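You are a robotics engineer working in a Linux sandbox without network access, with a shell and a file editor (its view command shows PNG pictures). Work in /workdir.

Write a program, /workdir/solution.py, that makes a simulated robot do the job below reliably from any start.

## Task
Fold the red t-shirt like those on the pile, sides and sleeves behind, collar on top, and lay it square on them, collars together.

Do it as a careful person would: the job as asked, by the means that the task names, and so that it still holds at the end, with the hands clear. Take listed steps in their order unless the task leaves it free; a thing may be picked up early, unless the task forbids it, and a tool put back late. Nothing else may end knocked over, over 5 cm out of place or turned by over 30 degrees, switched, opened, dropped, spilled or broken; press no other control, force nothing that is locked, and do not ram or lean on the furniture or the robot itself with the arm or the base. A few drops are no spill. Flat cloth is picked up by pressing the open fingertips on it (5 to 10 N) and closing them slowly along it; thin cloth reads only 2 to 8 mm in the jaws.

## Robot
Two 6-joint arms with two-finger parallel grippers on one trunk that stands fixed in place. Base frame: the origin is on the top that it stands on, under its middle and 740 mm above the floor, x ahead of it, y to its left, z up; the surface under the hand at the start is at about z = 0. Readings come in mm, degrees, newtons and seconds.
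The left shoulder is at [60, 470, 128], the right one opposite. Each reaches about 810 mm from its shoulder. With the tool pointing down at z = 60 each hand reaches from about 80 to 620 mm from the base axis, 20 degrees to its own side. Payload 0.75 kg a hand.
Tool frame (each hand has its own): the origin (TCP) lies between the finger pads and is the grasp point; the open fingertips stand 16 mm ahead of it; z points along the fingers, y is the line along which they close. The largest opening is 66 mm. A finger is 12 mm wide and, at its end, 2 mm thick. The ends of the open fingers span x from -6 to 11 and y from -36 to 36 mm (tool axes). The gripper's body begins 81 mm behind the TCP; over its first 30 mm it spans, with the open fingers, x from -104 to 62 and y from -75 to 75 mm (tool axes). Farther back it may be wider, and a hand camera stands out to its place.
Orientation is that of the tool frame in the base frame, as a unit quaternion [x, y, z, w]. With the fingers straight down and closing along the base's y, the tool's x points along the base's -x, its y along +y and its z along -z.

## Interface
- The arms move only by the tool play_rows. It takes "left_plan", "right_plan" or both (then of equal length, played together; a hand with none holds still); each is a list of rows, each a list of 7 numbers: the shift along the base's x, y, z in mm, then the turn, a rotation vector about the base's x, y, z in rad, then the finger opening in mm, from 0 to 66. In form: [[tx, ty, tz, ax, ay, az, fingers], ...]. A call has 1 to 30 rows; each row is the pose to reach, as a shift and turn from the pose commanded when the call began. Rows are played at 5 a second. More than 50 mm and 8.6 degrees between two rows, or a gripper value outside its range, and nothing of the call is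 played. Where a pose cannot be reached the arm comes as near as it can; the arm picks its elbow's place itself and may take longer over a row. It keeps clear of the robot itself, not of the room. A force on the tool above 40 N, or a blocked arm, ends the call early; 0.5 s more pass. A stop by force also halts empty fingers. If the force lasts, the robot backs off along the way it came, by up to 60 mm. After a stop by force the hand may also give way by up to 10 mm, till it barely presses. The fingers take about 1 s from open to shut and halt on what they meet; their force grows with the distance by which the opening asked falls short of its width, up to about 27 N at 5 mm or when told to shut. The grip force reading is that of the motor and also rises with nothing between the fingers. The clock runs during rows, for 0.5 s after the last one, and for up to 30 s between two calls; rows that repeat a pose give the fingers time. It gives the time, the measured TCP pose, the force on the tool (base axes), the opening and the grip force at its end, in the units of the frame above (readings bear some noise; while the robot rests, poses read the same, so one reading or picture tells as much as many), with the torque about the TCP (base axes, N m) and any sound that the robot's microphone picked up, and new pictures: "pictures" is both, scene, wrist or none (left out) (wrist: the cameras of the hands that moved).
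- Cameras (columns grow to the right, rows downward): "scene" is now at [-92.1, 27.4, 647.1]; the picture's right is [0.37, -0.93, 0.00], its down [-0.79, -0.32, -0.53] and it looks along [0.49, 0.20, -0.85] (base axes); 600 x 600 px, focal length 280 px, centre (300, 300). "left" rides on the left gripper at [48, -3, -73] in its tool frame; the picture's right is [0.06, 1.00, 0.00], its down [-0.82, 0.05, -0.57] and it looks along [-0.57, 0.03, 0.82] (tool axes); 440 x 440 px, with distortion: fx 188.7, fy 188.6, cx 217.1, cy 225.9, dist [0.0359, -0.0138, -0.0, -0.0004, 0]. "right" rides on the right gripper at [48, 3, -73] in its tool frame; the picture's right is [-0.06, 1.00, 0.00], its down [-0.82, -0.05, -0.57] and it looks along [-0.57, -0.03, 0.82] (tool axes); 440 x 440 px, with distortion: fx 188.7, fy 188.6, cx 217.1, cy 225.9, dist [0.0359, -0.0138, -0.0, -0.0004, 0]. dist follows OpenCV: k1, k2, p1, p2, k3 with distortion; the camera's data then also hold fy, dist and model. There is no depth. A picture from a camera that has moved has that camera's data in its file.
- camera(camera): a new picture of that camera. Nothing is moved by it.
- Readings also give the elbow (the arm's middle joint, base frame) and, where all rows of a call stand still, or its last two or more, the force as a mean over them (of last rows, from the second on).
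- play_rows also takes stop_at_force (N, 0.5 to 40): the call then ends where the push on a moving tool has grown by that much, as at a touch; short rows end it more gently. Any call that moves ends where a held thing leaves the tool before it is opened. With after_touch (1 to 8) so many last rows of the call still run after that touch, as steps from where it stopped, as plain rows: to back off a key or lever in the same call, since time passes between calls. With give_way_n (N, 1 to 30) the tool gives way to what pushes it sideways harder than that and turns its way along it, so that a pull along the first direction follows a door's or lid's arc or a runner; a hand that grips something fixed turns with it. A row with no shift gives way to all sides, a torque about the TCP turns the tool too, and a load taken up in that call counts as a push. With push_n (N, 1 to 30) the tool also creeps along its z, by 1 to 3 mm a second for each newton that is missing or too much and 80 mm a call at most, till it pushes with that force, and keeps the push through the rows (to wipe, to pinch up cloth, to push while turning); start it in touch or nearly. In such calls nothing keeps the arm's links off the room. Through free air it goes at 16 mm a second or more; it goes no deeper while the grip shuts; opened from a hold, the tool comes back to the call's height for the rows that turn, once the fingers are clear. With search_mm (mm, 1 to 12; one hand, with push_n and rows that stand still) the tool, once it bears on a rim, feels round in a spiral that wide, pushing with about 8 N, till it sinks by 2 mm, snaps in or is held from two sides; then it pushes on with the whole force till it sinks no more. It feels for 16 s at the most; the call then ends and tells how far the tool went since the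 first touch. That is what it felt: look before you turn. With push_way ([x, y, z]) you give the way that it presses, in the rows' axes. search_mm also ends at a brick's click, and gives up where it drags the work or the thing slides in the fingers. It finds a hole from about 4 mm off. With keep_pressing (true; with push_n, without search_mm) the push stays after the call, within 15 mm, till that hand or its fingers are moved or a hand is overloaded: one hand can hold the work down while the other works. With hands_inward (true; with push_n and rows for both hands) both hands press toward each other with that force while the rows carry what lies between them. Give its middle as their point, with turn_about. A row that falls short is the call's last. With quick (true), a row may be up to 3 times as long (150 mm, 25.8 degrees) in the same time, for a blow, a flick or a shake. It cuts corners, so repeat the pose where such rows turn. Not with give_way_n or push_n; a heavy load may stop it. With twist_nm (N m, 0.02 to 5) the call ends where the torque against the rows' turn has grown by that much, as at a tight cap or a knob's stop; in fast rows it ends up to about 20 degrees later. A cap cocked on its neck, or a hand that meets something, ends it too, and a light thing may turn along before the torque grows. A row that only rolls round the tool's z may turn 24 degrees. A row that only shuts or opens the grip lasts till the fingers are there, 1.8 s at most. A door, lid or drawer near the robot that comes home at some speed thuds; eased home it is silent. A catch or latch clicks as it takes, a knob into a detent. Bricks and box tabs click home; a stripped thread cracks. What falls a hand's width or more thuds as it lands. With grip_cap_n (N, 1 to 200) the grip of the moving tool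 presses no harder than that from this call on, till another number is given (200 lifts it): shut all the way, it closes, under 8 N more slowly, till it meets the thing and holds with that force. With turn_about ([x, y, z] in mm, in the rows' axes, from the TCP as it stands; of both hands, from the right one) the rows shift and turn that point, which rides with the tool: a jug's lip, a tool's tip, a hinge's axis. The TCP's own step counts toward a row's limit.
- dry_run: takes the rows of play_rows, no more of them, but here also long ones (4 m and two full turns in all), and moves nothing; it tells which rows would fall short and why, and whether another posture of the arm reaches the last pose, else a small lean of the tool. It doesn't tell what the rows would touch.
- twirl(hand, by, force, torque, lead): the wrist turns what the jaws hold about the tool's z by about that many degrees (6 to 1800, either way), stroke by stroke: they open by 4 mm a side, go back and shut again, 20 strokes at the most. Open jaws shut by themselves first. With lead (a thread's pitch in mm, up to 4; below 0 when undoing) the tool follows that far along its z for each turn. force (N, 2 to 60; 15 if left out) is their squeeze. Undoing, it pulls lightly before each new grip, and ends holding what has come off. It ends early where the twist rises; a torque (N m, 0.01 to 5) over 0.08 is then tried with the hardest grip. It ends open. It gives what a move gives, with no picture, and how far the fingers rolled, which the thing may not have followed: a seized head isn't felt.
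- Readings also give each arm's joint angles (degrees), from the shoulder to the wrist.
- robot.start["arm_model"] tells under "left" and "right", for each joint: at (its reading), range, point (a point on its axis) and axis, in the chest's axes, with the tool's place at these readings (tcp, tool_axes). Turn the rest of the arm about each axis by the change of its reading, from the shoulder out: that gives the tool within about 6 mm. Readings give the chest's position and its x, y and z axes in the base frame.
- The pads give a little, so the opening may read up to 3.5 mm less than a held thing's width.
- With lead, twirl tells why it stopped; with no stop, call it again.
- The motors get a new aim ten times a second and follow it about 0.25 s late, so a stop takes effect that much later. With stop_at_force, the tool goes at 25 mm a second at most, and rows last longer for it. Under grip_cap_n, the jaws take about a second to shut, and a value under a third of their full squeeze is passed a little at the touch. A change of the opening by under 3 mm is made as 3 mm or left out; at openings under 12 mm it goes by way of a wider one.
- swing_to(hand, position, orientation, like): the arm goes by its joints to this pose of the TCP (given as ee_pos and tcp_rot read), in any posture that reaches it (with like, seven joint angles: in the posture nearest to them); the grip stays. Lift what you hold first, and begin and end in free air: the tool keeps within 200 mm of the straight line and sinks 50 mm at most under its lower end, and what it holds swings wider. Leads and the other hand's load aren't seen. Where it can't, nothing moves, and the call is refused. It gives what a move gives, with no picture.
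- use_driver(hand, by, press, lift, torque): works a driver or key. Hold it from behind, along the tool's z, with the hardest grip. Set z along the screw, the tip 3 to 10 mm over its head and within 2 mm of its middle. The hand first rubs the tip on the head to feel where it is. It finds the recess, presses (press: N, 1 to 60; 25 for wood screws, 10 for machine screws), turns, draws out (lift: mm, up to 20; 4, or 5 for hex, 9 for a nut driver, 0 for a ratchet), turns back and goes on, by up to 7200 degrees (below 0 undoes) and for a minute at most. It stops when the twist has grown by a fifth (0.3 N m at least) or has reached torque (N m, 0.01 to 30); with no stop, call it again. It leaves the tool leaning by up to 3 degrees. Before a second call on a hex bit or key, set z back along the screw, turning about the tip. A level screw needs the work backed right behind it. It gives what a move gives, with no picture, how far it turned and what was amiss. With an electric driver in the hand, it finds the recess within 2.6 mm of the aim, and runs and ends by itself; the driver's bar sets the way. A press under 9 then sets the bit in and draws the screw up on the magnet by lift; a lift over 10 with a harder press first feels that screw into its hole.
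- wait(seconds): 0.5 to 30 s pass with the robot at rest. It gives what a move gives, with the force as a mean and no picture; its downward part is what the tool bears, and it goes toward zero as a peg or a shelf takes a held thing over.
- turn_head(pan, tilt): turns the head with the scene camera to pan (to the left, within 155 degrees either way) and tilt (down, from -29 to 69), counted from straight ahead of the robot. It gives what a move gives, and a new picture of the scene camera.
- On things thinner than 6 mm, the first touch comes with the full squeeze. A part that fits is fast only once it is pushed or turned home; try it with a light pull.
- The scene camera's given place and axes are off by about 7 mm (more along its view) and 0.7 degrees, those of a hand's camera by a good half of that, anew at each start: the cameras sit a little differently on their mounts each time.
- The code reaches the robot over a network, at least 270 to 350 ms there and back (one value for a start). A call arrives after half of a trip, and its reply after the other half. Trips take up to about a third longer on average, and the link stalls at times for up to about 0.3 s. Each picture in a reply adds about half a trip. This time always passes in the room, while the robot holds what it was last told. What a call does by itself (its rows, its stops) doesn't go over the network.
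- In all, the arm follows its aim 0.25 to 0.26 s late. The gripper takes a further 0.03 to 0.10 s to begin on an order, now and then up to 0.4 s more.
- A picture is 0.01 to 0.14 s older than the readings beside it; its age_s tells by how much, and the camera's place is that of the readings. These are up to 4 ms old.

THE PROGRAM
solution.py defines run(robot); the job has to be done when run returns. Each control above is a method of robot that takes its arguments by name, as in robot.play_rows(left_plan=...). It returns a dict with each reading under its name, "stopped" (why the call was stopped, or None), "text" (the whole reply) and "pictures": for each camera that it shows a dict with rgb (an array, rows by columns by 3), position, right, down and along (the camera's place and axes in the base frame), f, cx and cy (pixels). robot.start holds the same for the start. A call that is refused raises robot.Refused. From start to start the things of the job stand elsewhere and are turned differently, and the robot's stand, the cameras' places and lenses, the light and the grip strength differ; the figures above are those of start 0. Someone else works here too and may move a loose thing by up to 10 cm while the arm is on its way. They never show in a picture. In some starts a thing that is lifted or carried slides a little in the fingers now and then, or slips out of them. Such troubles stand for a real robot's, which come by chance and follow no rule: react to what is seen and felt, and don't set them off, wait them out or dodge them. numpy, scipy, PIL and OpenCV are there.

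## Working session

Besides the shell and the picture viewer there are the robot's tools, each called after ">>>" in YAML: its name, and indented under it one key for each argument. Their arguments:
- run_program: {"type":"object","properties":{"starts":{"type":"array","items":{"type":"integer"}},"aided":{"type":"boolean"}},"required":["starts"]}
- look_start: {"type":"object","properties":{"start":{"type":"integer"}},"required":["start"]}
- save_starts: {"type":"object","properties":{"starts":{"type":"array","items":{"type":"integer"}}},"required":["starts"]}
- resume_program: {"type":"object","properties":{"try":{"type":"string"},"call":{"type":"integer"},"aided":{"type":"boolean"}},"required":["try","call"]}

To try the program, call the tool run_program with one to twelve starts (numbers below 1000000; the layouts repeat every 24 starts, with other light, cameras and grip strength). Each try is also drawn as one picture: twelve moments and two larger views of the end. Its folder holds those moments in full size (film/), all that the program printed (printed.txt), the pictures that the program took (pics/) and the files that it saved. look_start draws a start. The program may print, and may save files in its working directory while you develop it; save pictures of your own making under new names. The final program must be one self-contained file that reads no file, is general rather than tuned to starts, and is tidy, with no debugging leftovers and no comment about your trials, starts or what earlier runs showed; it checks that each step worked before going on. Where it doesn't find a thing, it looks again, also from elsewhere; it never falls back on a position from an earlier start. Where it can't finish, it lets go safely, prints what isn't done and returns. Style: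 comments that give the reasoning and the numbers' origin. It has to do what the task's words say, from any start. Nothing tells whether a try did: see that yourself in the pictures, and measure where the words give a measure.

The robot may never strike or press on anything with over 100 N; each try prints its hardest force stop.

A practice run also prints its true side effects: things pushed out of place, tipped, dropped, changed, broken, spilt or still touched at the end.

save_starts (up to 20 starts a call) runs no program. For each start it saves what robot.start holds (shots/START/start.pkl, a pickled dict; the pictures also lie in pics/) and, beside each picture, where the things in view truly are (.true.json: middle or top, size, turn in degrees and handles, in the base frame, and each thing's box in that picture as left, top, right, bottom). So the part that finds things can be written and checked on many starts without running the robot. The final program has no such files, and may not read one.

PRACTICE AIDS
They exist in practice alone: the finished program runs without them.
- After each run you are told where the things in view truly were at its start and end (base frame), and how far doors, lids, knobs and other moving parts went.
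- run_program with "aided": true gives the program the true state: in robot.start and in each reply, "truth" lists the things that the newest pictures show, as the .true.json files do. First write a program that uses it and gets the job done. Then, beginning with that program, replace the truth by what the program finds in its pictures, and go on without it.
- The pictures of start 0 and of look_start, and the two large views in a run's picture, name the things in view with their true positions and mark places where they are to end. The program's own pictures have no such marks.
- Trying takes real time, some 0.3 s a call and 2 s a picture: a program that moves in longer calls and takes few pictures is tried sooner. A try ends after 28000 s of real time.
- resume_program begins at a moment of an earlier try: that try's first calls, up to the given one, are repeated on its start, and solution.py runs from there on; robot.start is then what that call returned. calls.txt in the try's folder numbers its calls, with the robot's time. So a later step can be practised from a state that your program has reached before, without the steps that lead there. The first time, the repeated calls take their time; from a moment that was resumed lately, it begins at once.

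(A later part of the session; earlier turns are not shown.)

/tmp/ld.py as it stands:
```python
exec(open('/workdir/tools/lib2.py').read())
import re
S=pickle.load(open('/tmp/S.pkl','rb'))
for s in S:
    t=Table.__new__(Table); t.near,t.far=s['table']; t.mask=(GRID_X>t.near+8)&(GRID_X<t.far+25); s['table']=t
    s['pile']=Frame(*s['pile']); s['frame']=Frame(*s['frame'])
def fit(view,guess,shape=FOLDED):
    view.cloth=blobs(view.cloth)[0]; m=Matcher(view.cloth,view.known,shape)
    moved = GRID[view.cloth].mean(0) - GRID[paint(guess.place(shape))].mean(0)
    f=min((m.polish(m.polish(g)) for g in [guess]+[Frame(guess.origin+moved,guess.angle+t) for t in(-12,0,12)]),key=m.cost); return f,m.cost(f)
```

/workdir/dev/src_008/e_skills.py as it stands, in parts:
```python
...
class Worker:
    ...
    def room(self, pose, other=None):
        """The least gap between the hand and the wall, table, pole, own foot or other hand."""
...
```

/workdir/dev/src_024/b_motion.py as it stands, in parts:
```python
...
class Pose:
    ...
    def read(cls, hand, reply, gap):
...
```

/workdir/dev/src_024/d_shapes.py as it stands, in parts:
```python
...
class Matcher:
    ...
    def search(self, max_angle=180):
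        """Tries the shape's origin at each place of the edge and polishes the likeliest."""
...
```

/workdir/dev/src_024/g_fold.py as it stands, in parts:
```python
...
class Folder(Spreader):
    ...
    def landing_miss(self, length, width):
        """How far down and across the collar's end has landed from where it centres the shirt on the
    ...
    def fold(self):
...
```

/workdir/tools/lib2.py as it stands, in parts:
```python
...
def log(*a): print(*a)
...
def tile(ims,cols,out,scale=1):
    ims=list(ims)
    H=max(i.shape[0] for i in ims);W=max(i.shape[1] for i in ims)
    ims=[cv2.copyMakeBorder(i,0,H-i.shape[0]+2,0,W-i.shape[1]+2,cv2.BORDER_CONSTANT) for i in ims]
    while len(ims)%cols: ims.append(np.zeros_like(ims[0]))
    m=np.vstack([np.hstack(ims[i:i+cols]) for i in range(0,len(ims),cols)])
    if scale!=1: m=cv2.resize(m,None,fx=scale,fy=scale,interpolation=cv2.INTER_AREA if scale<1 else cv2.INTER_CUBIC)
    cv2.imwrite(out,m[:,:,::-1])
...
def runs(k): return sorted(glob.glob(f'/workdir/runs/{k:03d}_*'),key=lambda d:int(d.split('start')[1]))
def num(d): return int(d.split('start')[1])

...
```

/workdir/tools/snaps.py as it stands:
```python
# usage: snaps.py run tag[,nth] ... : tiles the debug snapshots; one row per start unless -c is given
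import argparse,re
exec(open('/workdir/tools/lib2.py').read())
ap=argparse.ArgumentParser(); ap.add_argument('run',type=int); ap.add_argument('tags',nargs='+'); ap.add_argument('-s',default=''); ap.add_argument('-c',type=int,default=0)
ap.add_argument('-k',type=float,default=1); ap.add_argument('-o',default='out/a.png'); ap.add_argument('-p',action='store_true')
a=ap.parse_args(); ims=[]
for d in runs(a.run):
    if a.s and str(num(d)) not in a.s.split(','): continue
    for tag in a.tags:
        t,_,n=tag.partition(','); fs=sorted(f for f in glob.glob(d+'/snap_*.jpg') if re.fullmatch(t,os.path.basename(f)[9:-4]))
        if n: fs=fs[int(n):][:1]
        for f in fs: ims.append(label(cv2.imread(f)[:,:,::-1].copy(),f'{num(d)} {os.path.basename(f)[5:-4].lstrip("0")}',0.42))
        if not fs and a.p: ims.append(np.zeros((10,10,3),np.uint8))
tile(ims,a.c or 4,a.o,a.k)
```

View /workdir/out/a.png

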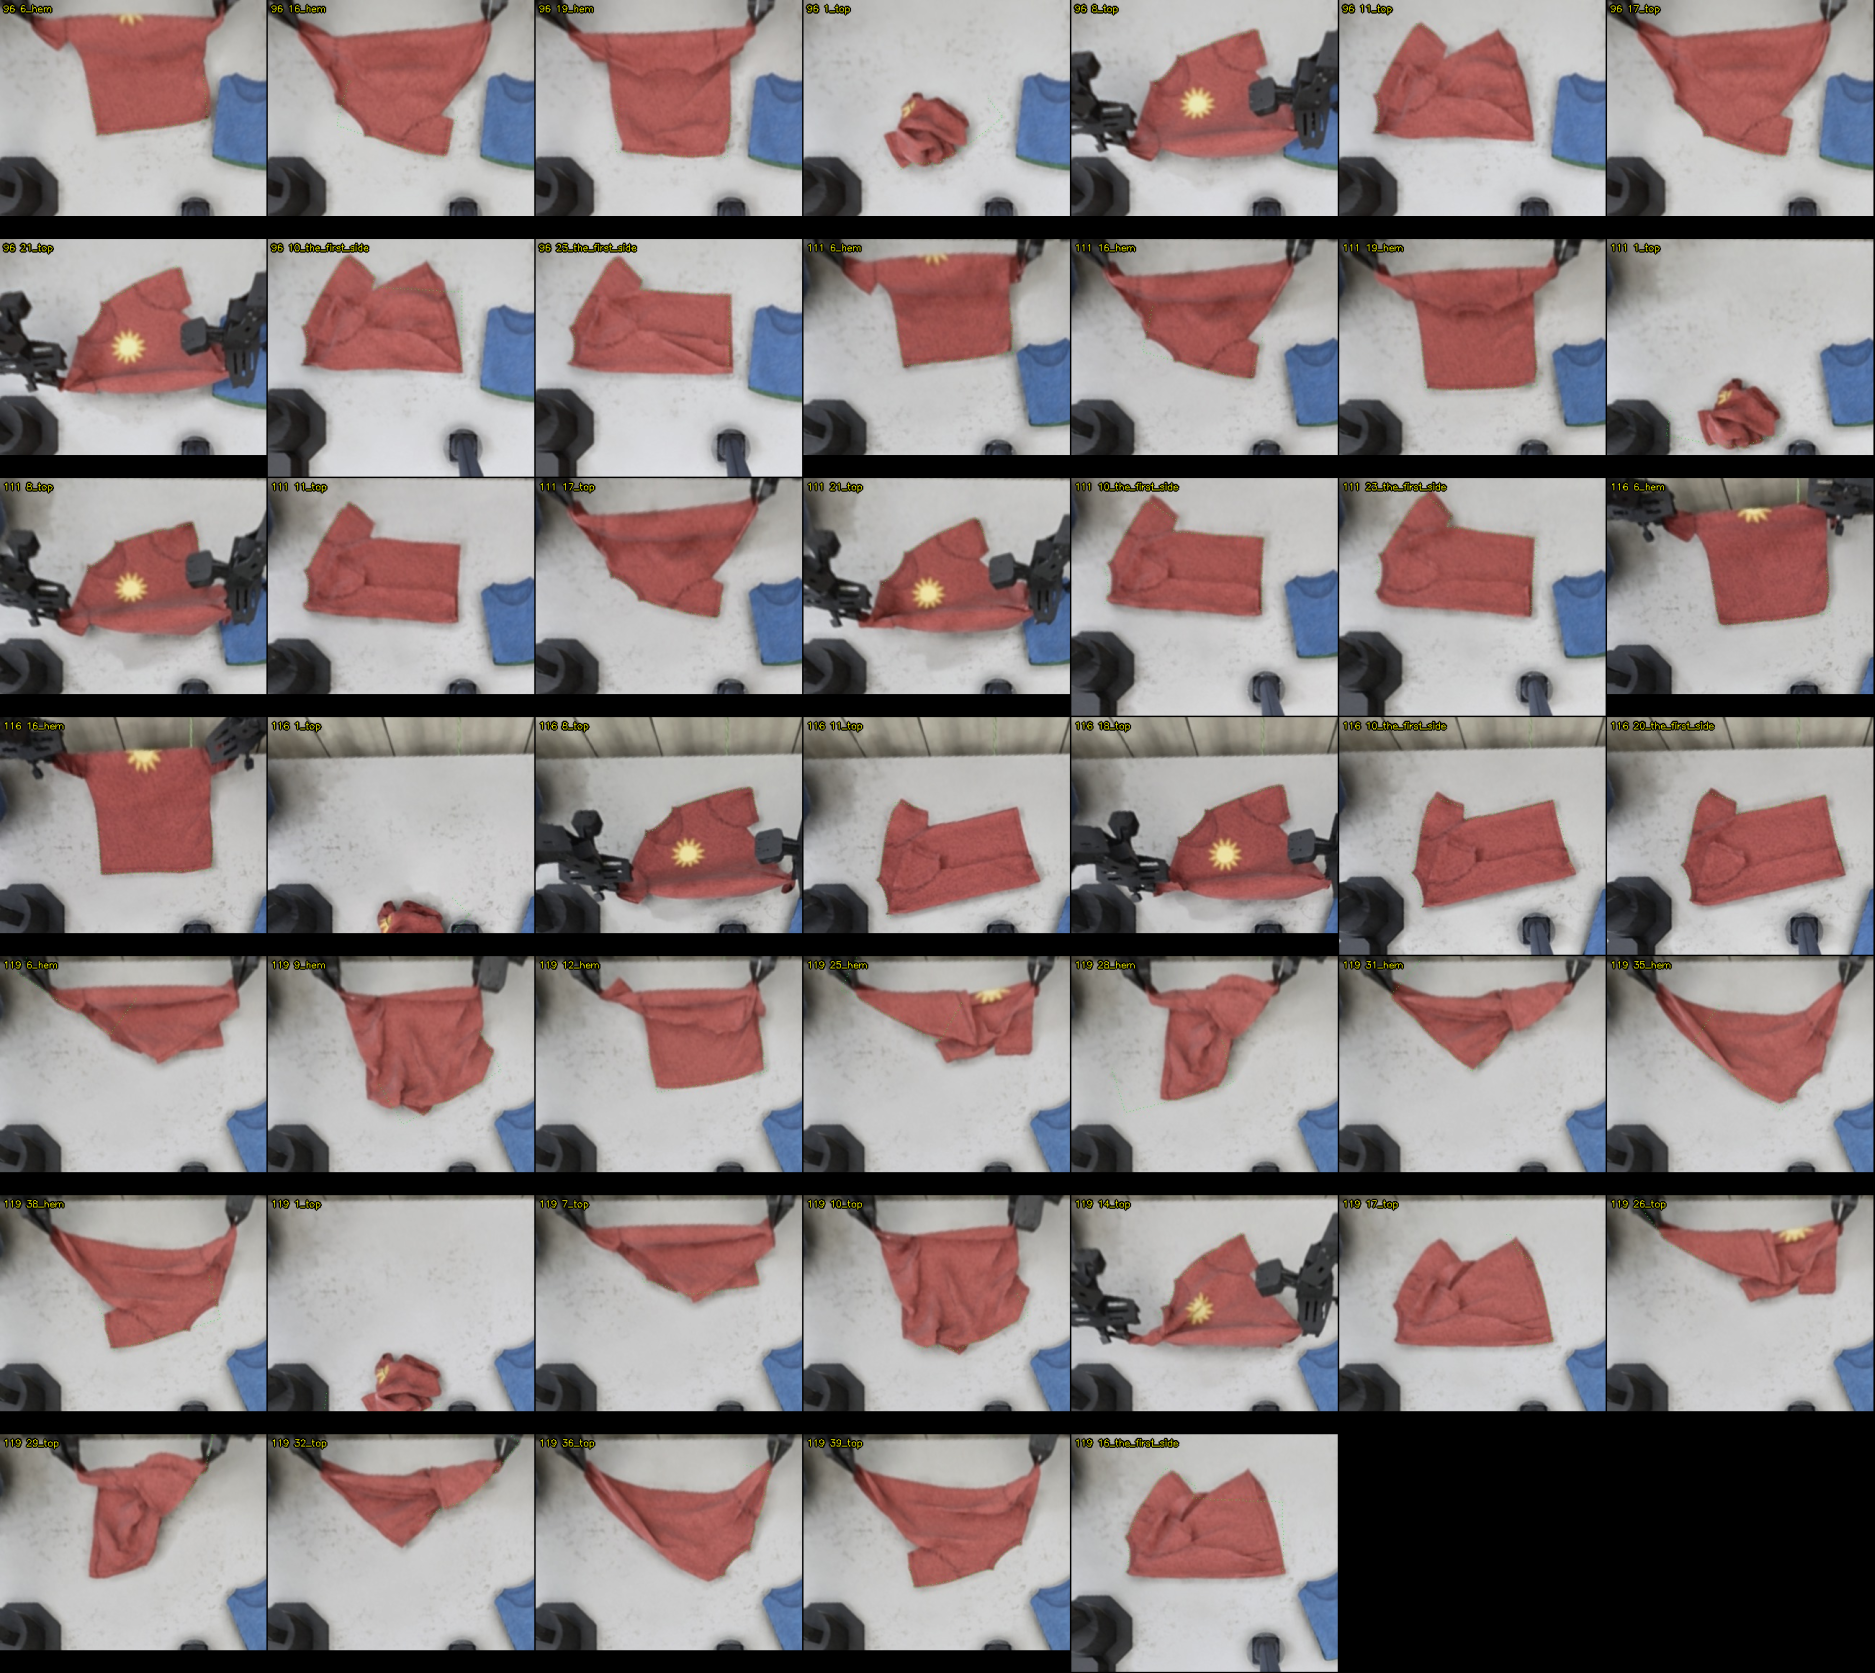

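```bash
cd /workdir; cat > /tmp/hc.py <<'E'
import re
exec(open('/workdir/tools/lib2.py').read())
R=[]
for k in (13,14,15,16,17,22,23,24):
  for d in runs(k):
    L=open(d+'/log.txt').read().split('\n'); o=None
    for l in L:
        if re.search(r'#\d+ hem ',l): o=dict(name='%d/%d'%(k,num(d)),p=[],pl=[])
        if o is None: continue
        m=re.search(r'pinched real \S+ ([lr]).* F\[(.*?)\] w(\S+)/(\S+)',l)
        if m and m[1]=='r' and 'tow' not in o: o['p'].append((float(m[3]),float(m[4])))
        if m and m[1]=='l' and 'tow' in o: o['pl'].append((float(m[3]),float(m[4])))
        m=re.search(r' pinch right .*yaw (\S+) (\[.*?\])',l)
        if m and 'tow' not in o: o['lean']=m[1]+m[2]
        if ' toward ' in l: o['tow']=re.findall(r' w(\S+/\S+)',l)[1]
        if ' laid ' in l: o['laid']=re.findall(r' w(\S+/\S+)',l)
        m=re.search(r'see the first side.*\] \S+ (\S+) (\[\[.*?\]\])',l)
        if m and 'laid' in o: o['e']=np.array(eval(m[2],{'nan':np.nan})); o['cost']=m[1]; R.append(o); o=None
for o in sorted(R,key=lambda o:o['p'][-1][0]):
    print(o['name'].ljust(7),str(o['p']).ljust(26),o['tow'].ljust(9),o['laid'][1].ljust(9),'open side',o['e'][1,2:].astype(int),o['cost'],'first',o['e'][0,[0,-1]].astype(int),'OPEN' if o['e'][1,3:].max()>175 else '', '| L',o['pl'])
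E
python3 /tmp/hc.py
```

```text
16/41   [(2.4, 8.2), (2.9, 7.8), (2.4, 33.3)] 2.2/33.0  2.2/33.2  open side [160 157 157] 3.6 first [-77 -77]  | L [(3.8, 7.9)]
24/119  [(2.7, 14.9)]              2.3/13.4  2.3/12.7  open side [177 224 171] 7.2 first [-56 -52] OPEN | L [(4.2, 9.3)]
15/21   [(3.1, 26.4)]              2.8/25.8  2.5/26.6  open side [159 158 155] 2.6 first [-93 -67]  | L [(3.4, 26.1)]
17/62   [(3.2, 32.8)]              3.0/33.2  3.0/32.8  open side [158 158 156] 2.9 first [-82 -72]  | L [(3.2, 33.5)]
22/43   [(3.2, 32.6)]              3.1/33.0  3.0/33.2  open side [163 157 156] 3.1 first [-77 -71]  | L [(3.2, 32.9)]
23/88   [(3.2, 25.0)]              3.2/24.7  2.9/24.8  open side [161 156 156] 2.8 first [-82 -63]  | L [(4.1, 7.6)]
24/118  [(3.2, 31.0)]              2.9/31.0  2.9/30.9  open side [159 156 156] 3.6 first [-52 -61]  | L [(3.4, 30.5)]
14/9    [(3.3, 26.9)]              3.3/26.9  3.1/26.6  open side [162 160 154] 4.7 first [-82 -60]  | L [(3.5, 10.5)]
14/9    [(3.3, 27.4)]              3.3/27.0  3.3/27.1  open side [163 160 153] 3.9 first [-84 -60]  | L [(3.3, 26.8)]
15/13   [(3.3, 9.1)]               2.6/7.8   2.6/6.5   open side [162 156 156] 4.6 first [-72 -98]  | L [(1.0, 1.5), (4.0, 10.6)]
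23/78   [(3.3, 33.3)]              3.0/33.0  3.0/32.6  open side [160 162 155] 4.3 first [-66 -68]  | L [(4.1, 11.5)]
14/14   [(3.4, 33.1)]              3.1/33.1  3.0/33.1  open side [163 156 156] 3.8 first [-77 -76]  | L [(3.7, 14.0)]
16/29   [(3.4, 9.4)]               3.1/8.1   2.9/8.4   open side [157 157 159] 2.0 first [-79 -73]  | L [(3.4, 33.0)]
17/32   [(3.4, 32.6)]              3.2/32.7  3.2/32.8  open side [159 156 158] 3.2 first [-79 -75]  | L [(4.2, 9.6)]
17/36   [(3.4, 33.3)]              3.4/33.1  3.1/33.8  open side [162 157 156] 3.5 first [-65 -74]  | L [(4.2, 7.5)]
22/39   [(3.4, 33.0)]              3.2/33.0  3.1/32.8  open side [160 155 155] 3.9 first [-73 -60]  | L [(3.4, 32.8)]
24/96   [(3.4, 10.8)]              2.7/7.9   2.7/8.3   open side [174 221 159] 5.9 first [-67 -68] OPEN | L [(3.4, 15.0)]
24/116  [(3.4, 27.0)]              3.1/27.4  3.0/26.4  open side [161 157 156] 3.8 first [-51 -61]  | L [(3.4, 26.4)]
14/20   [(3.5, 27.8)]              3.0/27.7  3.0/28.6  open side [160 158 155] 3.7 first [-97 -67]  | L [(4.3, 9.0)]
15/12   [(3.5, 25.6)]              3.5/25.3  3.2/25.0  open side [171 158 156] 4.3 first [-81 -67]  | L [(4.4, 7.8)]
16/28   [(3.5, 7.1)]               2.8/5.1   2.8/4.4   open side [241 157 156] 6.3 first [ -26 -143]  | L [(4.5, 9.5)]
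23/93   [(3.5, 33.5)]              3.0/33.0  3.0/33.0  open side [159 160 156] 2.9 first [-78 -78]  | L [(3.9, 6.7)]
15/3    [(3.6, 33.0)]              3.2/33.6  3.2/32.7  open side [157 158 158] 2.3 first [-92 -82]  | L [(4.1, 9.7)]
15/6    [(3.6, 28.0)]              3.5/27.8  3.4/28.0  open side [153 155 157] 3.2 first [-89 -72]  | L [(3.2, 28.3)]
15/16   [(3.6, 13.2)]              3.4/12.8  3.2/11.5  open side [160 160 157] 2.8 first [-84 -69]  | L [(3.9, 12.0)]
16/29   [(3.6, 33.0)]              3.4/32.6  3.4/33.4  open side [156 156 156] 3.7 first [-82 -78]  | L [(3.9, 9.2)]
16/31   [(3.6, 13.6)]              3.2/12.4  3.2/12.6  open side [162 159 154] 2.1 first [-85 -69]  | L [(3.8, 11.4)]
16/33   [(3.6, 31.8)]              3.1/31.8  3.1/31.6  open side [157 159 156] 4.1 first [-70 -78]  | L [(2.9, 32.1)]
16/42   [(3.6, 31.7)]              3.4/31.7  3.2/32.2  open side [159 157 157] 3.2 first [-79 -66]  | L [(3.2, 31.5)]
17/43   [(3.6, 11.3)]              3.6/11.3  3.6/11.5  open side [162 159 155] 2.9 first [-80 -76]  | L [(4.0, 7.6)]
22/37   [(3.6, 25.2)]              3.2/25.2  3.2/25.2  open side [158 158 157] 1.8 first [-73 -72]  | L [(3.2, 24.8)]
15/25   [(3.7, 30.5)]              3.1/30.8  3.1/31.1  open side [162 160 156] 2.4 first [-95 -77]  | L [(3.7, 12.0)]
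14/0    [(3.8, 26.9)]              3.5/27.5  3.5/27.1  open side [161 156 155] 3.3 first [-81 -87]  | L [(3.5, 27.2)]
14/10   [(3.8, 27.2)]              3.4/27.2  3.4/27.1  open side [160 159 157] 4.3 first [-72 -79]  | L [(4.3, 7.0)]
14/23   [(3.8, 32.8)]              3.4/33.0  3.4/33.2  open side [166 158 153] 4.5 first [-81 -52]  | L [(3.4, 12.4)]
15/8    [(3.8, 8.5)]               3.4/7.3   3.2/6.7   open side [157 158 157] 2.1 first [-85 -81]  | L [(3.9, 9.8)]
15/15   [(3.8, 26.2)]              3.2/26.2  3.2/26.1  open side [160 154 159] 3.9 first [-86 -67]  | L [(3.8, 7.2)]
15/21   [(3.8, 25.6)]              3.1/25.4  2.8/25.7  open side [156 155 156] 4.1 first [-103  -64]  | L [(4.2, 5.7)]
16/44   [(3.8, 12.8)]              3.7/12.0  3.5/11.4  open side [160 160 157] 1.6 first [-73 -70]  | L [(3.4, 33.0)]
17/59   [(3.8, 13.2)]              3.6/12.8  3.6/12.1  open side [159 159 156] 3.2 first [-61 -65]  | L [(3.1, 33.0)]
17/65   [(3.8, 12.5)]              3.8/12.5  3.8/12.1  open side [160 157 156] 2.4 first [-89 -73]  | L [(3.8, 5.6)]
23/84   [(3.8, 23.2)]              3.4/23.2  3.4/23.2  open side [156 157 157] 2.2 first [-73 -80]  | L [(3.4, 23.3)]
24/96   [(3.8, 10.0)]              3.4/9.0   3.4/8.3   open side [160 157 157] 3.2 first [-68 -64]  | L [(4.2, 6.9)]
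15/22   [(3.9, 11.4)]              3.7/11.2  3.7/10.9  open side [157 158 157] 2.6 first [-80 -77]  | L [(3.9, 12.6)]
16/34   [(3.9, 33.4)]              3.4/32.8  3.4/33.1  open side [159 155 159] 4.4 first [-77 -60]  | L [(3.9, 10.6)]
22/26   [(3.9, 10.9)]              3.6/10.9  3.6/10.8  open side [161 158 156] 2.9 first [-72 -70]  | L [(3.9, 9.8)]
22/46   [(3.9, 11.4)]              3.7/11.1  3.5/10.0  open side [161 158 157] 1.6 first [-74 -76]  | L [(3.9, 12.0)]
23/75   [(3.9, 12.9)]              3.7/12.2  3.7/12.2  open side [160 158 157] 1.7 first [-80 -83]  | L [(4.1, 10.1)]
24/101  [(3.9, 10.7)]              3.7/10.3  3.7/10.3  open side [160 159 156] 3.1 first [-57 -68]  | L [(3.9, 10.2)]
14/13   [(4.0, 11.7)]              3.6/10.0  3.6/9.9   open side [163 158 157] 3.2 first [-67 -55]  | L [(4.0, 11.8)]
14/13   [(4.0, 11.3)]              3.6/11.0  3.6/11.2  open side [161 159 154] 4.3 first [-79 -46]  | L [(4.0, 8.0)]
15/3    [(3.2, 8.6), (4.0, 12.5)]  3.8/11.4  3.8/10.8  open side [161 159 156] 2.4 first [-95 -77]  | L [(4.0, 12.2)]
15/13   [(4.0, 6.7)]               3.6/5.4   3.3/4.7   open side [160 158 156] 3.3 first [-70 -69]  | L [(4.0, 7.8)]
16/24   [(4.0, 22.0)]              3.5/21.7  3.5/22.3  open side [158 159 156] 2.5 first [-70 -71]  | L [(4.8, 6.6)]
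16/24   [(4.0, 6.5)]               3.2/4.7   3.2/4.6   open side [160 159 156] 2.9 first [-80 -74]  | L [(3.8, 8.4)]
16/28   [(4.0, 8.8)]               3.8/7.7   3.5/7.9   open side [161 160 158] 3.2 first [ -91 -100]  | L [(4.0, 6.7)]
16/28   [(4.0, 12.7)]              3.5/12.5  3.5/12.1  open side [160 157 156] 2.3 first [-99 -99]  | L [(3.8, 10.9)]
16/31   [(4.0, 32.7)]              3.2/33.5  3.2/33.6  open side [158 155 157] 2.7 first [-90 -72]  | L [(4.0, 9.3)]
16/47   [(4.0, 8.8)]               3.6/7.6   3.3/6.9   open side [159 155 155] 3.1 first [-85 -68]  | L [(4.0, 9.8)]
16/47   [(4.0, 28.5)]              3.0/28.7  3.0/29.0  open side [164 157 155] 2.9 first [-83 -66]  | L [(4.0, 10.7)]
22/32   [(4.0, 11.7)]              3.8/11.8  3.7/11.3  open side [165 158 155] 2.8 first [-91 -80]  | L [(3.8, 11.2)]
22/47   [(4.0, 10.7)]              3.6/8.0   3.0/7.5   open side [160 158 157] 2.1 first [-84 -82]  | L [(4.0, 7.8)]
22/49   [(4.0, 10.5)]              3.6/10.8  3.6/10.2  open side [159 161 157] 2.5 first [-89 -78]  | L [(4.3, 7.3)]
24/98   [(4.0, 11.2)]              3.8/10.3  3.8/10.3  open side [161 159 158] 3.1 first [-76 -76]  | L [(3.4, 31.8)]
24/106  [(4.0, 11.1)]              3.6/9.9   3.6/9.1   open side [157 157 157] 2.7 first [-77 -71]  | L [(3.6, 12.3)]
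15/19   [(4.1, 10.4)]              3.9/8.6   3.6/8.9   open side [162 158 157] 2.6 first [-102  -78]  | L [(4.1, 9.7)]
23/89   [(4.1, 33.1)]              3.6/32.7  3.2/33.0  open side [158 158 156] 5.0 first [-86 -77]  | L [(3.1, 33.1)]
24/114  [(4.1, 11.0)]              3.7/9.3   3.3/9.6   open side [164 155 157] 3.7 first [-80 -66]  | L [(3.7, 12.5)]
14/5    [(4.2, 12.0)]              3.9/10.4  3.6/9.6   open side [160 158 156] 3.2 first [-74 -80]  | L [(3.9, 8.0)]
14/7    [(4.2, 8.5)]               4.0/8.2   4.0/7.9   open side [162 159 157] 4.2 first [-62 -73]  | L [(3.2, 28.0)]
14/17   [(4.2, 7.2)]               3.5/5.4   3.1/4.9   open side [205 238 163] 7.5 first [-67 -48] OPEN | L [(4.2, 6.0)]
16/34   [(4.2, 8.7)]               3.9/8.1   3.9/7.5   open side [165 157 155] 3.2 first [-71 -72]  | L [(3.9, 12.0)]
16/38   [(4.2, 8.4)]               3.8/7.4   3.8/7.9   open side [163 158 157] 4.1 first [-71 -62]  | L [(3.1, 33.2)]
16/38   [(4.2, 10.9)]              3.8/9.5   3.8/9.2   open side [161 158 157] 5.0 first [-81 -63]  | L [(3.8, 12.9)]
17/27   [(4.2, 24.8)]              3.6/25.5  3.4/25.1  open side [158 157 156] 2.3 first [-88 -83]  | L [(3.4, 25.1)]
17/30   [(4.2, 10.6)]              3.8/9.2   3.8/10.7  open side [163 161 156] 4.2 first [-71 -81]  | L [(3.8, 10.8)]
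17/37   [(4.2, 8.6)]               4.0/8.0   4.0/8.0   open side [156 158 158] 2.4 first [-83 -73]  | L [(4.0, 7.8)]
17/45   [(4.2, 11.1)]              3.8/9.6   3.8/9.9   open side [162 157 157] 4.3 first [-64 -59]  | L [(3.8, 8.4)]
22/28   [(4.2, 7.4)]               4.0/6.7   4.0/6.5   open side [161 158 156] 2.6 first [-95 -93]  | L [(3.5, 33.1)]
23/83   [(4.2, 7.9)]               3.9/8.0   3.9/7.7   open side [163 158 156] 3.8 first [-77 -67]  | L [(4.5, 7.4)]
24/100  [(4.2, 11.4)]              3.4/7.9   3.0/6.7   open side [163 158 155] 3.4 first [-58 -64]  | L [(4.3, 8.8)]
24/105  [(4.2, 6.7)]               4.2/6.4   3.8/6.8   open side [163 157 156] 4.3 first [-71 -59]  | L [(3.4, 19.9)]
14/1    [(4.3, 8.6)]               4.0/6.6   3.8/5.6   open side [165 158 156] 4.9 first [-78 -64]  | L [(3.8, 8.4)]
23/80   [(4.3, 11.5)]              3.8/9.4   3.5/9.4   open side [161 158 156] 4.2 first [-65 -72]  | L [(3.2, 32.2)]
23/91   [(4.3, 7.7)]               4.0/7.1   3.8/6.6   open side [161 158 157] 2.8 first [-90 -75]  | L [(3.8, 10.9)]
24/111  [(4.3, 8.3)]               4.0/7.7   4.0/7.6   open side [165 157 156] 3.4 first [-48 -63]  | L [(3.7, 32.1)]
24/111  [(4.3, 7.6)]               4.0/7.0   4.0/7.2   open side [163 157 155] 3.4 first [-71 -65]  | L [(3.7, 12.8)]
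16/35   [(4.4, 8.8)]               3.6/6.3   3.4/6.5   open side [165 158 155] 3.9 first [-79 -62]  | L [(3.8, 12.4)]
23/86   [(4.5, 5.9)]               3.9/4.3   3.7/3.5   open side [161 159 156] 2.5 first [-74 -82]  | L [(3.2, 7.0), (4.0, 21.3)]
24/116  [(4.5, 7.9)]               4.2/6.6   3.9/6.3   open side [161 158 157] 2.4 first [-68 -72]  | L [(4.2, 6.8)]
15/11   [(4.6, 7.8)]               4.1/6.4   3.8/6.3   open side [162 155 157] 3.6 first [-88 -70]  | L [(4.1, 7.9)]
15/12   [(4.6, 7.0)]               3.9/5.5   3.9/5.4   open side [159 159 156] 2.4 first [-94 -61]  | L [(4.1, 7.9)]
22/27   [(4.7, 6.8)]               4.2/5.7   4.2/5.4   open side [160 157 156] 3.3 first [-69 -71]  | L [(4.4, 8.7)]
22/59   [(4.8, 8.6)]               4.3/6.1   4.1/6.1   open side [160 154 156] 3.7 first [-78 -61]  | L [(3.6, 13.2)]
```

```bash
cd /workdir; cat > /tmp/ms.py <<'E'
exec(open('/tmp/ld.py').read())
def snap(*a,**k): pass
def log(*a): pass
class R: start={'left_grip_width':0,'right_grip_width':0}
for s in S:
    if s['held'] is None: continue
    j=Folder(R); j.table=s['table']; j.arms.room.pile=s['pile']; j.arms.reply={'pictures':{'scene':s['held']}}
    ext=re.findall(r'see the half fold .*?(\[\[.*?\]\]) (\[\[.*\]\])',s['log'])[-1]; w=np.array(eval(ext[0],{'nan':np.nan})); e=np.array(eval(ext[1],{'nan':np.nan}))
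    L0=(e[1]-e[0])[[0,2]].mean(); W0=w[1,0]-w[0,0]
    print(s['name'],re.findall(r'ATTEMPT \d+ (.*)',s['log'])[-1],j.landing_miss(L0,W0).round())
E
python3 /tmp/ms.py; grep -vE "pinch " runs/024_start103/log.txt | cut -c1-150 | head -60
```

```text
17/27 {'swing': (5, -3.5)} [  3. -20.]
17/30 {'swing': (3, -2.5)} [-14.  10.]
17/32 {'swing': (5, -3.5)} [-6. -9.]
17/36 {'swing': (5, -3.5)} [-4.  8.]
17/37 {'swing': (3, -2.5)} [-3. 12.]
17/43 {'swing': (3, -2.5)} [-2. 21.]
17/45 {'swing': (5, -3.5)} [-2. 12.]
17/62 {'swing': (5, -3.5)} [-6.  8.]
17/65 {'swing': (5, -3.5)} [ 1. -0.]
22/26 {} [-6. -8.]
22/27 {} [  0. -26.]
22/28 {} [1. 3.]
22/32 {} [ 0. 16.]
22/37 {} [-9. 16.]
22/39 {} [30.  1.]
22/43 {} [3. 4.]
22/46 {} [-8.  1.]
22/47 {} [ 4. 22.]
22/59 {} [17. 10.]
23/75 {'scoop': 16, 'inset': 15} [  2. -12.]
23/78 {'scoop': 9, 'inset': 22} [  2. -22.]
23/80 {'scoop': 16, 'inset': 22} [-6. -2.]
23/83 {'scoop': 9, 'inset': 15} [18. -6.]
23/84 {'scoop': 16, 'inset': 15} [-8. 18.]
23/86 {'scoop': 16, 'inset': 22} [-2.  8.]
23/88 {'scoop': 9, 'inset': 15} [  5. -24.]
23/89 {'scoop': 16, 'inset': 15} [3. 9.]
23/91 {'scoop': 9, 'inset': 22} [14. 11.]
  0.0 #0 layout 7 key 7
  3.4 #2 table -138.0 610.0 pile [ 134. -242.] -177
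  3.4 #2 ATTEMPT 0 {'relay': 10}
  3.4 #2 top [ 18. 164.] 15 1 6.9
 14.6 #4 pinched real 113 l [ 73. 254.   2.] F[-1.  1. 12.] w4.1/4.0
 22.7 #6 trailed real 235 l [273. 479. 127.] F[ 2. -0.  4.] w2.3/33.0 [[273, 240, 2], [236, 81, 2], [348, 109, 9], [277, 481, 132]] [316.0, 326.0, 2.0
 22.7 #6 tips 420 [419, 420]
 33.9 #8 pinched real 401 r [232.  83.   4.] F[1. 1. 8.] w4.1/9.0
 40.7 #10 away 435 real 478 l [459. 352.  78.] F[-10.   2.   0.] w2.3/32.7 r [457. -89.  85.] F[-12. -11.  -2.] w3.5/8.2 [[332, 70, 12], [456, -104, 8
 40.7 #10 hem [284. 149.] -14 5.4
 40.7 #10 top [335. 250.] -43 -1 2.1
 49.1 #13 pinched real 571 r [270.   4.   2.] F[-0. -3.  8.] w2.3/33.2
 56.3 #15 away 435 real 646 l [454. 354.  74.] F[-10.   2.  -0.] w2.3/33.3 r [458. -88.  83.] F[-13. -11.  -1.] w2.3/32.3 [[217, 286, 4], [205, -6, 7]
 56.3 #15 hem [205. 141.] -1 1.7
 68.5 #18 pinched real 773 r [224.  72.   2.] F[ 0.  0. 10.] w4.1/7.3
 75.9 #20 toward 425 real 905 l [204. 347.  54.] F[ 6. -7. -0.] w2.3/32.3 r [210. -81.  96.] F[-0.  3.  3.] w3.8/7.1 [[299, 37, 2], [209, -108, 36], [
 75.9 #20 top [209. 270.] 9 1 4.5
 83.8 #22 toward 435 real 1003 l [211. 347.  47.] F[ 4. -4.  2.] w2.3/33.3 r [213. -92.  93.] F[2. 8. 1.] w3.8/7.4 [[307, 30, 2], [209, -119, 34], [50
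 83.8 #22 top [219. 275.] 6 1 4.7
 92.7 #24 toward 435 real 1126 l [209. 347.  48.] F[ 4. -6.  1.] w2.3/32.9 r [214. -91.  90.] F[3. 9. 1.] w3.8/6.7 [[299, 43, 2], [212, -119, 29], [49
 92.7 #24 top [212. 259.] 3 1 4.8
 92.7 #24 SETBACK the collar did not come to lie open
 97.6 #26 ATTEMPT 1 {'relay': 6}
 97.6 #26 top [468. 144.] -159 -1 5.2
109.3 #28 pinched real 1232 l [456.  68.   3.] F[ 0. -0.  9.] w4.6/3.5
117.6 #30 trailed real 1311 l [273. 478. 128.] F[4. 0. 3.] w2.9/33.0 [[370, 28, 12], [311, 255, 9], [263, 490, 138], [326, 92, 1]] [258.0, 319.0, 2.0]
117.6 #30 tips 451 [451, 451]
128.6 #32 pinched real 1422 r [367.  59.   4.] F[-5. -6.  9.] w2.3/7.0
135.6 #34 away 435 real 1480 l [458. 349.  78.] F[-10.   3.   1.] w2.9/33.1 r [460. -88.  81.] F[-8. -6.  0.] w2.0/5.9 [[458, -93, 90], [356, 86, 2], 
135.6 #34 hem [219. 176.] -17 5.8
135.6 #34 top [272. 275.] -44 -1 1.3
148.0 #37 pinched real 1589 r [197.  31.   2.] F[0. 1. 9.] w4.6/4.4
155.0 #39 away 435 real 1652 l [458. 357.  80.] F[-11.   2.  -1.] w2.9/33.1 r [457. -91.  86.] F[-13. -11.  -1.] w2.9/32.8 [[228, -22, 2], [216, 270, 
155.0 #39 hem [207. 117.] 4 2.4
167.2 #42 pinched real 1775 r [232.  50.   3.] F[ 2.  6. 10.] w4.1/9.7
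174.4 #44 toward 425 real 1884 l [208. 350.  56.] F[ 6. -6.  1.] w2.9/33.3 r [209. -81.  92.] F[1. 5. 2.] w3.5/7.4 [[211, -126, 31], [294, 42, 1], [19
174.4 #44 top [384. 276.] -129 1 2.1
174.4 #44 WRONG WAY UP
190.3 #48 pinched real 1993 l [494.  36.   7.] F[ 2. -2. 11.] w2.3/7.8
198.6 #50 trailed real 2068 l [274. 481. 126.] F[6. 0. 3.] w2.0/7.7 [[290, 220, 13], [371, 31, 2], [230, 125, 1], [261, 493, 130]] [310.0, 332.0, 2.0]
198.6 #50 tips 453 [453, 453]
206.3 #52 pinched real 2132 r [362.  63.   5.] F[-1.  1.  7.] w3.5/33.1
213.1 #54 away 435 real 2179 l [459. 356.  82.] F[-9.  2. -1.] w2.0/7.1 r [459. -90.  83.] F[-13. -11.  -1.] w3.5/32.7 [[350, 71, 2], [454, -96, 82], 
213.1 #54 hem [218. 148.] -12 6.0
213.1 #54 top [260. 252.] -39 -1 1.3
225.6 #57 pinched real 2255 r [207.   2.   2.] F[3. 4. 8.] w3.2/9.6
232.5 #59 away 435 real 2301 l [459. 354.  77.] F[-10.   3.  -1.] w2.0/7.7 r [457. -92.  85.] F[-10. -10.  -1.] w3.2/8.6 [[202, 267, 2], [222, -33, 5]
232.5 #59 hem [199. 119.] 2 2.7
241.2 #62 pinched real 2347 r [222.  52.   3.] F[ 2.  6. 10.] w2.9/33.1
248.4 #64 toward 425 real 2397 l [203. 347.  55.] F[ 2. -3.  2.] w2.0/7.8 r [214. -84.  92.] F[2. 3. 3.] w2.9/33.1 [[304, 32, 2], [211, -110, 39], [51
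248.4 #64 top [414. 256.] -133 1 1.4
261.5 #67 pinched real 2495 l [438. 165.   3.] F[2. 0. 9.] w3.8/10.9
265.7 #68 hung 380 real 2522 l [527. 327. 360.] F[ 8. -2.  5.] w3.8/10.5 r [512. -53. 367.] F[-11.  -9.  -8.] w2.9/32.5 [[511, -74, 146], [549, -61, 3
```

```bash
cd /workdir; python3 tools/snaps.py 024 'hem|top|trail' -s 103 -c 7 -k 0.72
```

```text
(no output)
```

View /workdir/out/a.png

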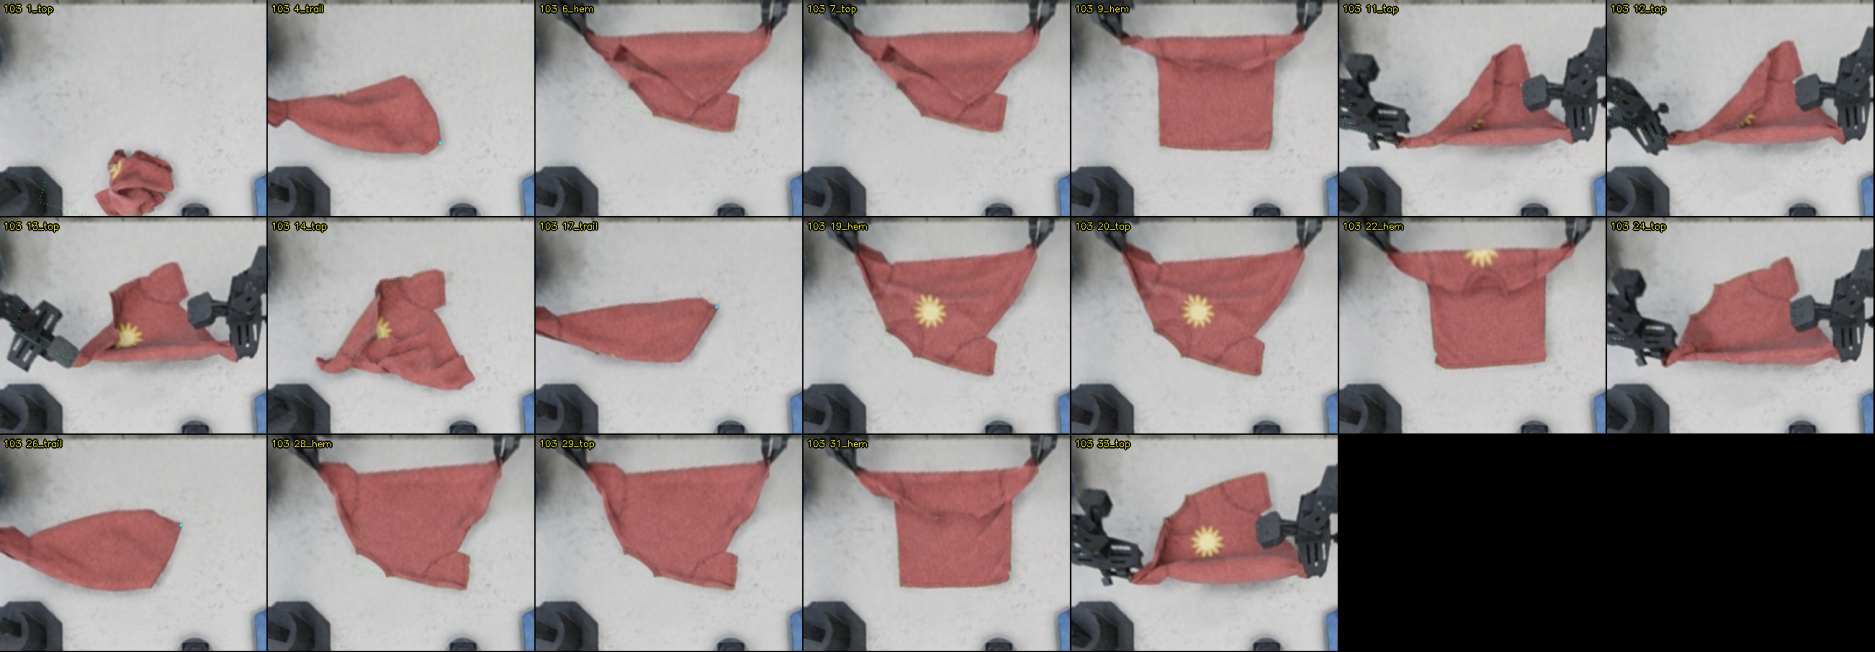

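```bash
cd /workdir; cat tools/endpics.py | head -20; python3 tools/endpics.py 24 98 100 101 105; for n in 98 100 101 105 106 114 118; do grep TRUTH runs/024_start$n/log.txt | grep red | cut -c1-330; done
```

```text
# usage: endpics.py RUN[,RUN] [starts] : the head camera's picture of each final, enlarged
import re
exec(open('/workdir/tools/lib2.py').read())
ims=[]
for k in sys.argv[1].split(','):
  for d in runs(int(k)):
    if len(sys.argv)>2 and str(num(d)) not in sys.argv[2].split(','): continue
    L=open(d+'/log.txt').read()
    m=re.search(r'see the shirt on the pile \[\s*(\S+)\s+(\S+)\s*\] (\S+)',L)
    if not m: continue
    fr=Frame([float(m[1]),float(m[2])],float(m[3])); found=None
    for f in sorted(glob.glob(d+'/pics/*_scene.json')):
        c=load(f[:-5]); u=project(c,at(fr.place([108,0]),60))[0]
        im=cv2.getRectSubPix(c['rgb'],(150,150),tuple(map(float,u))); p=im[45:105,45:105].astype(float)
        sun=((p[...,2]<0.8*p[...,1])&(p[...,1]>0.8*p[...,0])&(p[...,0]>120)).sum(); dark=(im.max(-1)<60).mean()
        if sun>250 and (found is None or dark<found[0]-0.002): found=dark,im
        elif found is not None and sun<250: break
    if found:
        im=found[1]; im=np.clip((im/np.percentile(im,97))**0.9*250,0,255).astype(np.uint8)
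        ims.append(label(cv2.resize(im,None,fx=2.7,fy=2.7,interpolation=cv2.INTER_CUBIC),'%s/%d'%(k,num(d))))
187.0 #57 TRUTH {"name": "red t-shirt", "centre": [162.0, -182.0, 56.0], "corners": [[303.0, -205.0, 53.0], [223.0, -60.0, 53.0], [43.0, -152.0, 63.0], [120.0, -292.0, 59.0]], "top_z": 82.0, "own_corners": [[217.0, -115.0, 47.0], [252.0, -175.0, 43.0], [202.0, -108.0, 63.0], [179.0, -184.0, 49.0]], "lies_open": 0.27, "neck": [25
217.3 #62 TRUTH {"name": "red t-shirt", "centre": [78.0, -209.0, 55.0], "corners": [[189.0, -132.0, 48.0], [-9.0, -127.0, 59.0], [-21.0, -277.0, 48.0], [177.0, -320.0, 43.0]], "top_z": 76.0, "own_corners": [[153.0, -171.0, 55.0], [158.0, -249.0, 46.0], [151.0, -161.0, 63.0], [136.0, -181.0, 55.0]], "lies_open": 0.27, "neck": [19
173.3 #54 TRUTH {"name": "red t-shirt", "centre": [226.0, -72.0, 60.0], "corners": [[361.0, -57.0, 64.0], [176.0, 31.0, 63.0], [116.0, -97.0, 62.0], [291.0, -187.0, 44.0]], "top_z": 85.0, "own_corners": [[318.0, -71.0, 45.0], [283.0, -127.0, 49.0], [301.0, -48.0, 69.0], [231.0, -123.0, 51.0]], "lies_open": 0.24, "neck": [320.0, 
168.0 #54 TRUTH {"name": "red t-shirt", "centre": [75.0, -184.0, 59.0], "corners": [[183.0, -265.0, 49.0], [189.0, -108.0, 50.0], [-17.0, -114.0, 54.0], [-12.0, -248.0, 73.0]], "top_z": 87.0, "own_corners": [[146.0, -154.0, 52.0], [144.0, -181.0, 53.0], [133.0, -119.0, 58.0], [115.0, -203.0, 54.0]], "lies_open": 0.22, "neck": [1
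185.9 #57 TRUTH {"name": "red t-shirt", "centre": [54.0, -208.0, 54.0], "corners": [[178.0, -304.0, 49.0], [180.0, -131.0, 48.0], [-52.0, -131.0, 48.0], [-34.0, -294.0, 44.0]], "top_z": 78.0, "own_corners": [[110.0, -148.0, 45.0], [141.0, -284.0, 53.0], [152.0, -191.0, 43.0], [81.0, -182.0, 54.0]], "lies_open": 0.31, "neck": [17
188.6 #57 TRUTH {"name": "red t-shirt", "centre": [126.0, -199.0, 55.0], "corners": [[267.0, -226.0, 47.0], [225.0, -78.0, 37.0], [5.0, -159.0, 55.0], [73.0, -301.0, 48.0]], "top_z": 82.0, "own_corners": [[183.0, -133.0, 46.0], [213.0, -227.0, 49.0], [181.0, -123.0, 56.0], [160.0, -181.0, 47.0]], "lies_open": 0.29, "neck": [236.
204.6 #63 TRUTH {"name": "red t-shirt", "centre": [91.0, -180.0, 57.0], "corners": [[219.0, -132.0, 43.0], [-4.0, -100.0, 51.0], [-4.0, -243.0, 60.0], [183.0, -302.0, 45.0]], "top_z": 80.0, "own_corners": [[150.0, -107.0, 43.0], [137.0, -281.0, 46.0], [196.0, -177.0, 43.0], [120.0, -196.0, 58.0]], "lies_open": 0.29, "neck": [205
```

View /workdir/out/a.png

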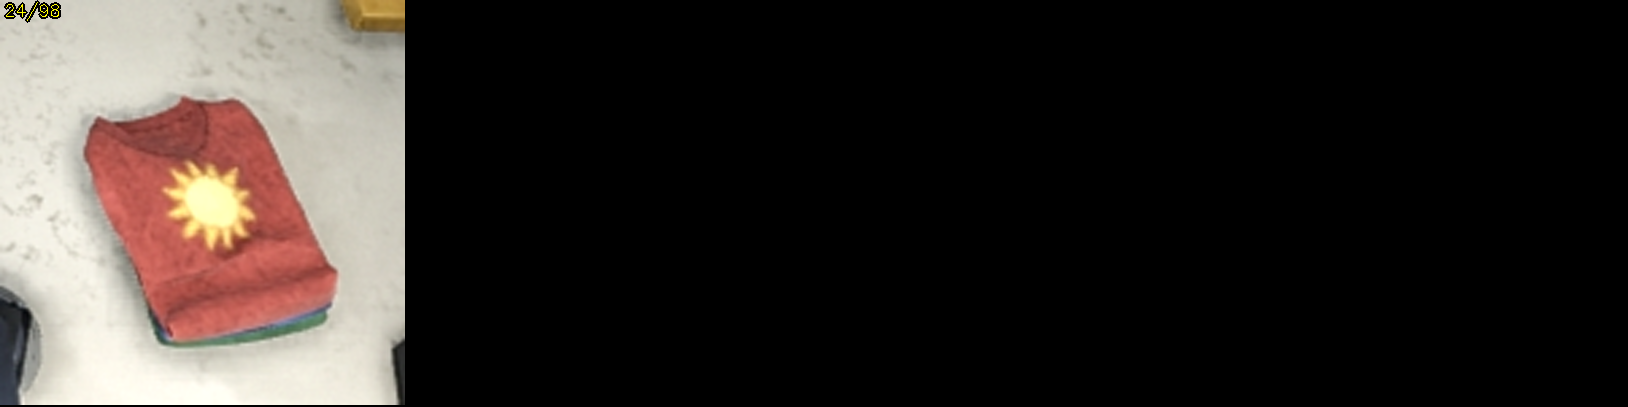

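```bash
cd /workdir; ls runs/024_start100/film; python3 - <<'E'
exec(open('/workdir/tools/lib2.py').read())
ims=[]
for n in (98,100,101,105):
    im=cv2.imread('runs/024_start%d/film.png'%n)[:,:,::-1]; print(im.shape)
    ims.append(im[int(im.shape[0]*0.55):])
tile(ims,2,'out/a.png',0.75)
E
```

```text
00_0s.png
01_11s.png
02_19s.png
03_50s.png
04_78s.png
05_91s.png
06_117s.png
07_134s.png
08_159s.png
09_189s.png
10_201s.png
11_218s.png
(1000, 1280, 3)
(1000, 1280, 3)
(1000, 1280, 3)
(1000, 1280, 3)
```

View /workdir/out/a.png

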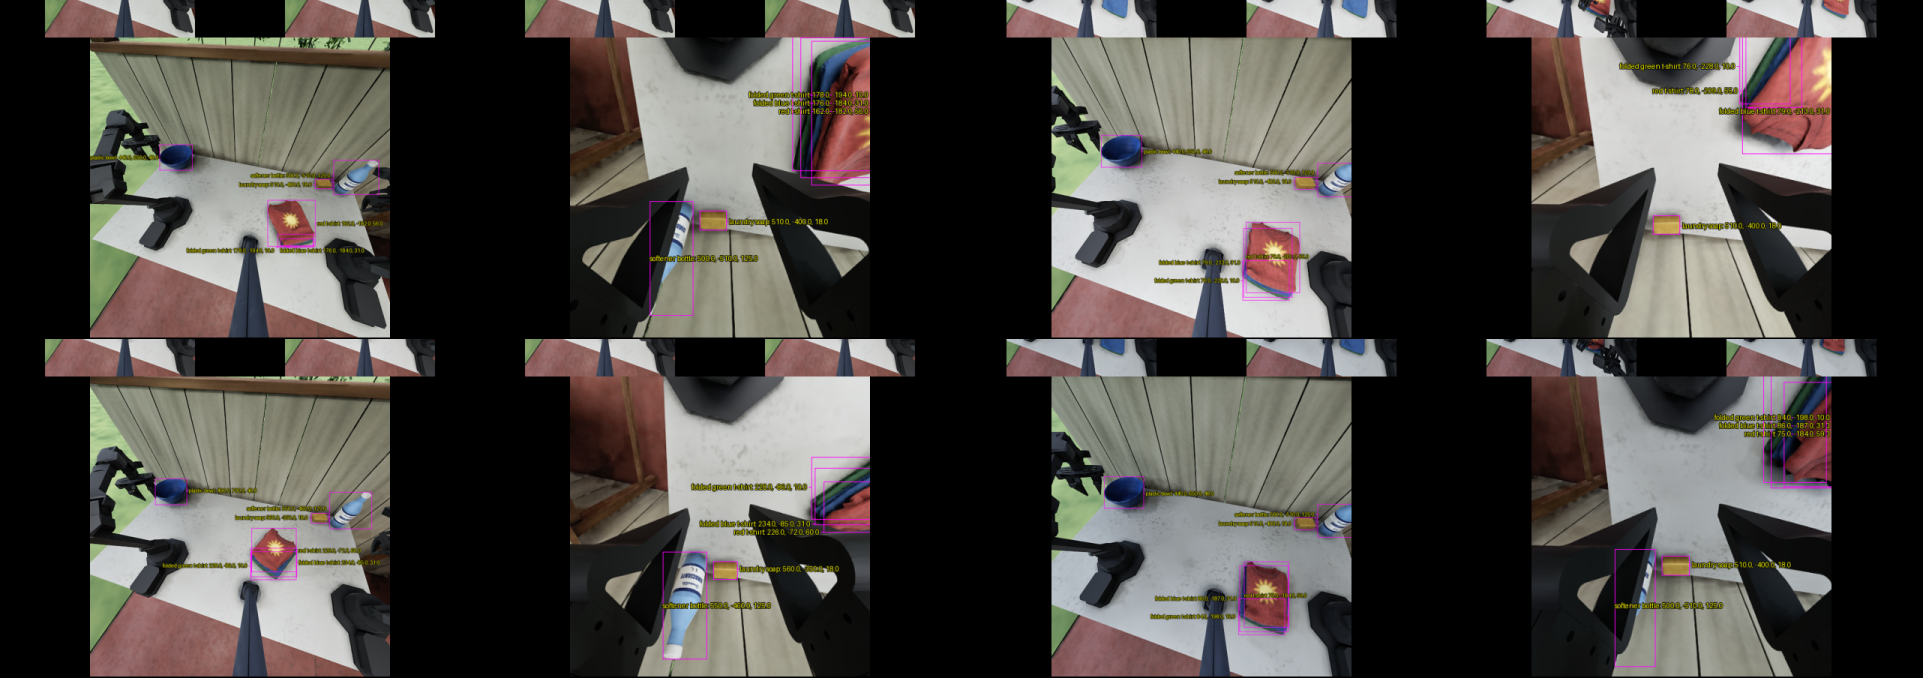

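```bash
cd /workdir; python3 - <<'E'
import re,glob,json
for k in (15,16,17,22,23,24):
    out=[]
    for d in sorted(glob.glob('runs/%03d_*'%k)):
        L=open(d+'/log.txt').read()
        m=re.findall(r'TRUTH (\{"name": "red.*)',L)
        if not m: continue
        t=json.loads(m[0]); h=re.findall(r'see the half fold.*\n.*seen.* (\S+)\n',L); s=re.findall(r"'scoop': (\d+)",L)
        out.append('%s:%d(%s)%s'%(d.split('start')[1],t['top_z']-42,h[0][:-2] if h else '', 's'+s[-1] if s else ''))
    print(k,' '.join(out))
E
python3 tools/endpics.py 23,24; ls -la out/a.png
```

```text
15 12:37(51) 15:35(42) 16:38(40) 19:38(46) 22:36(39) 25:41(48) 3:42(38) 6:40(51) 8:38(41)
16 24:35(47) 29:36(35) 31:40(43) 33:36(48) 34:38(50) 35:33(40) 38:39(46) 41:36(36) 42:40(46) 44:37(42)
17 27:39(60) 30:39(52) 32:42(42) 36:35(40) 37:37(40) 43:34(41) 45:33(46) 62:39(43) 65:42(46)
22 26:33(43) 27:44(44) 28:31(37) 32:36(39) 37:40(47) 39:37(54) 43:38(45) 46:36(46) 47:34(49) 59:43(44)
23 75:37(40)s16 78:41(50)s9 80:34(46)s16 83:40(37)s9 84:39(39)s16 86:35(57)s16 88:39(45)s9 89:36(44)s16 91:36(41)s9
24 100:34(48) 101:43(48) 105:45(51) 106:36(43) 114:40(40) 118:38(49) 98:40(45)
-rw-r--r-- 1 agent agent 3150431 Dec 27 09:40 out/a.png
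```

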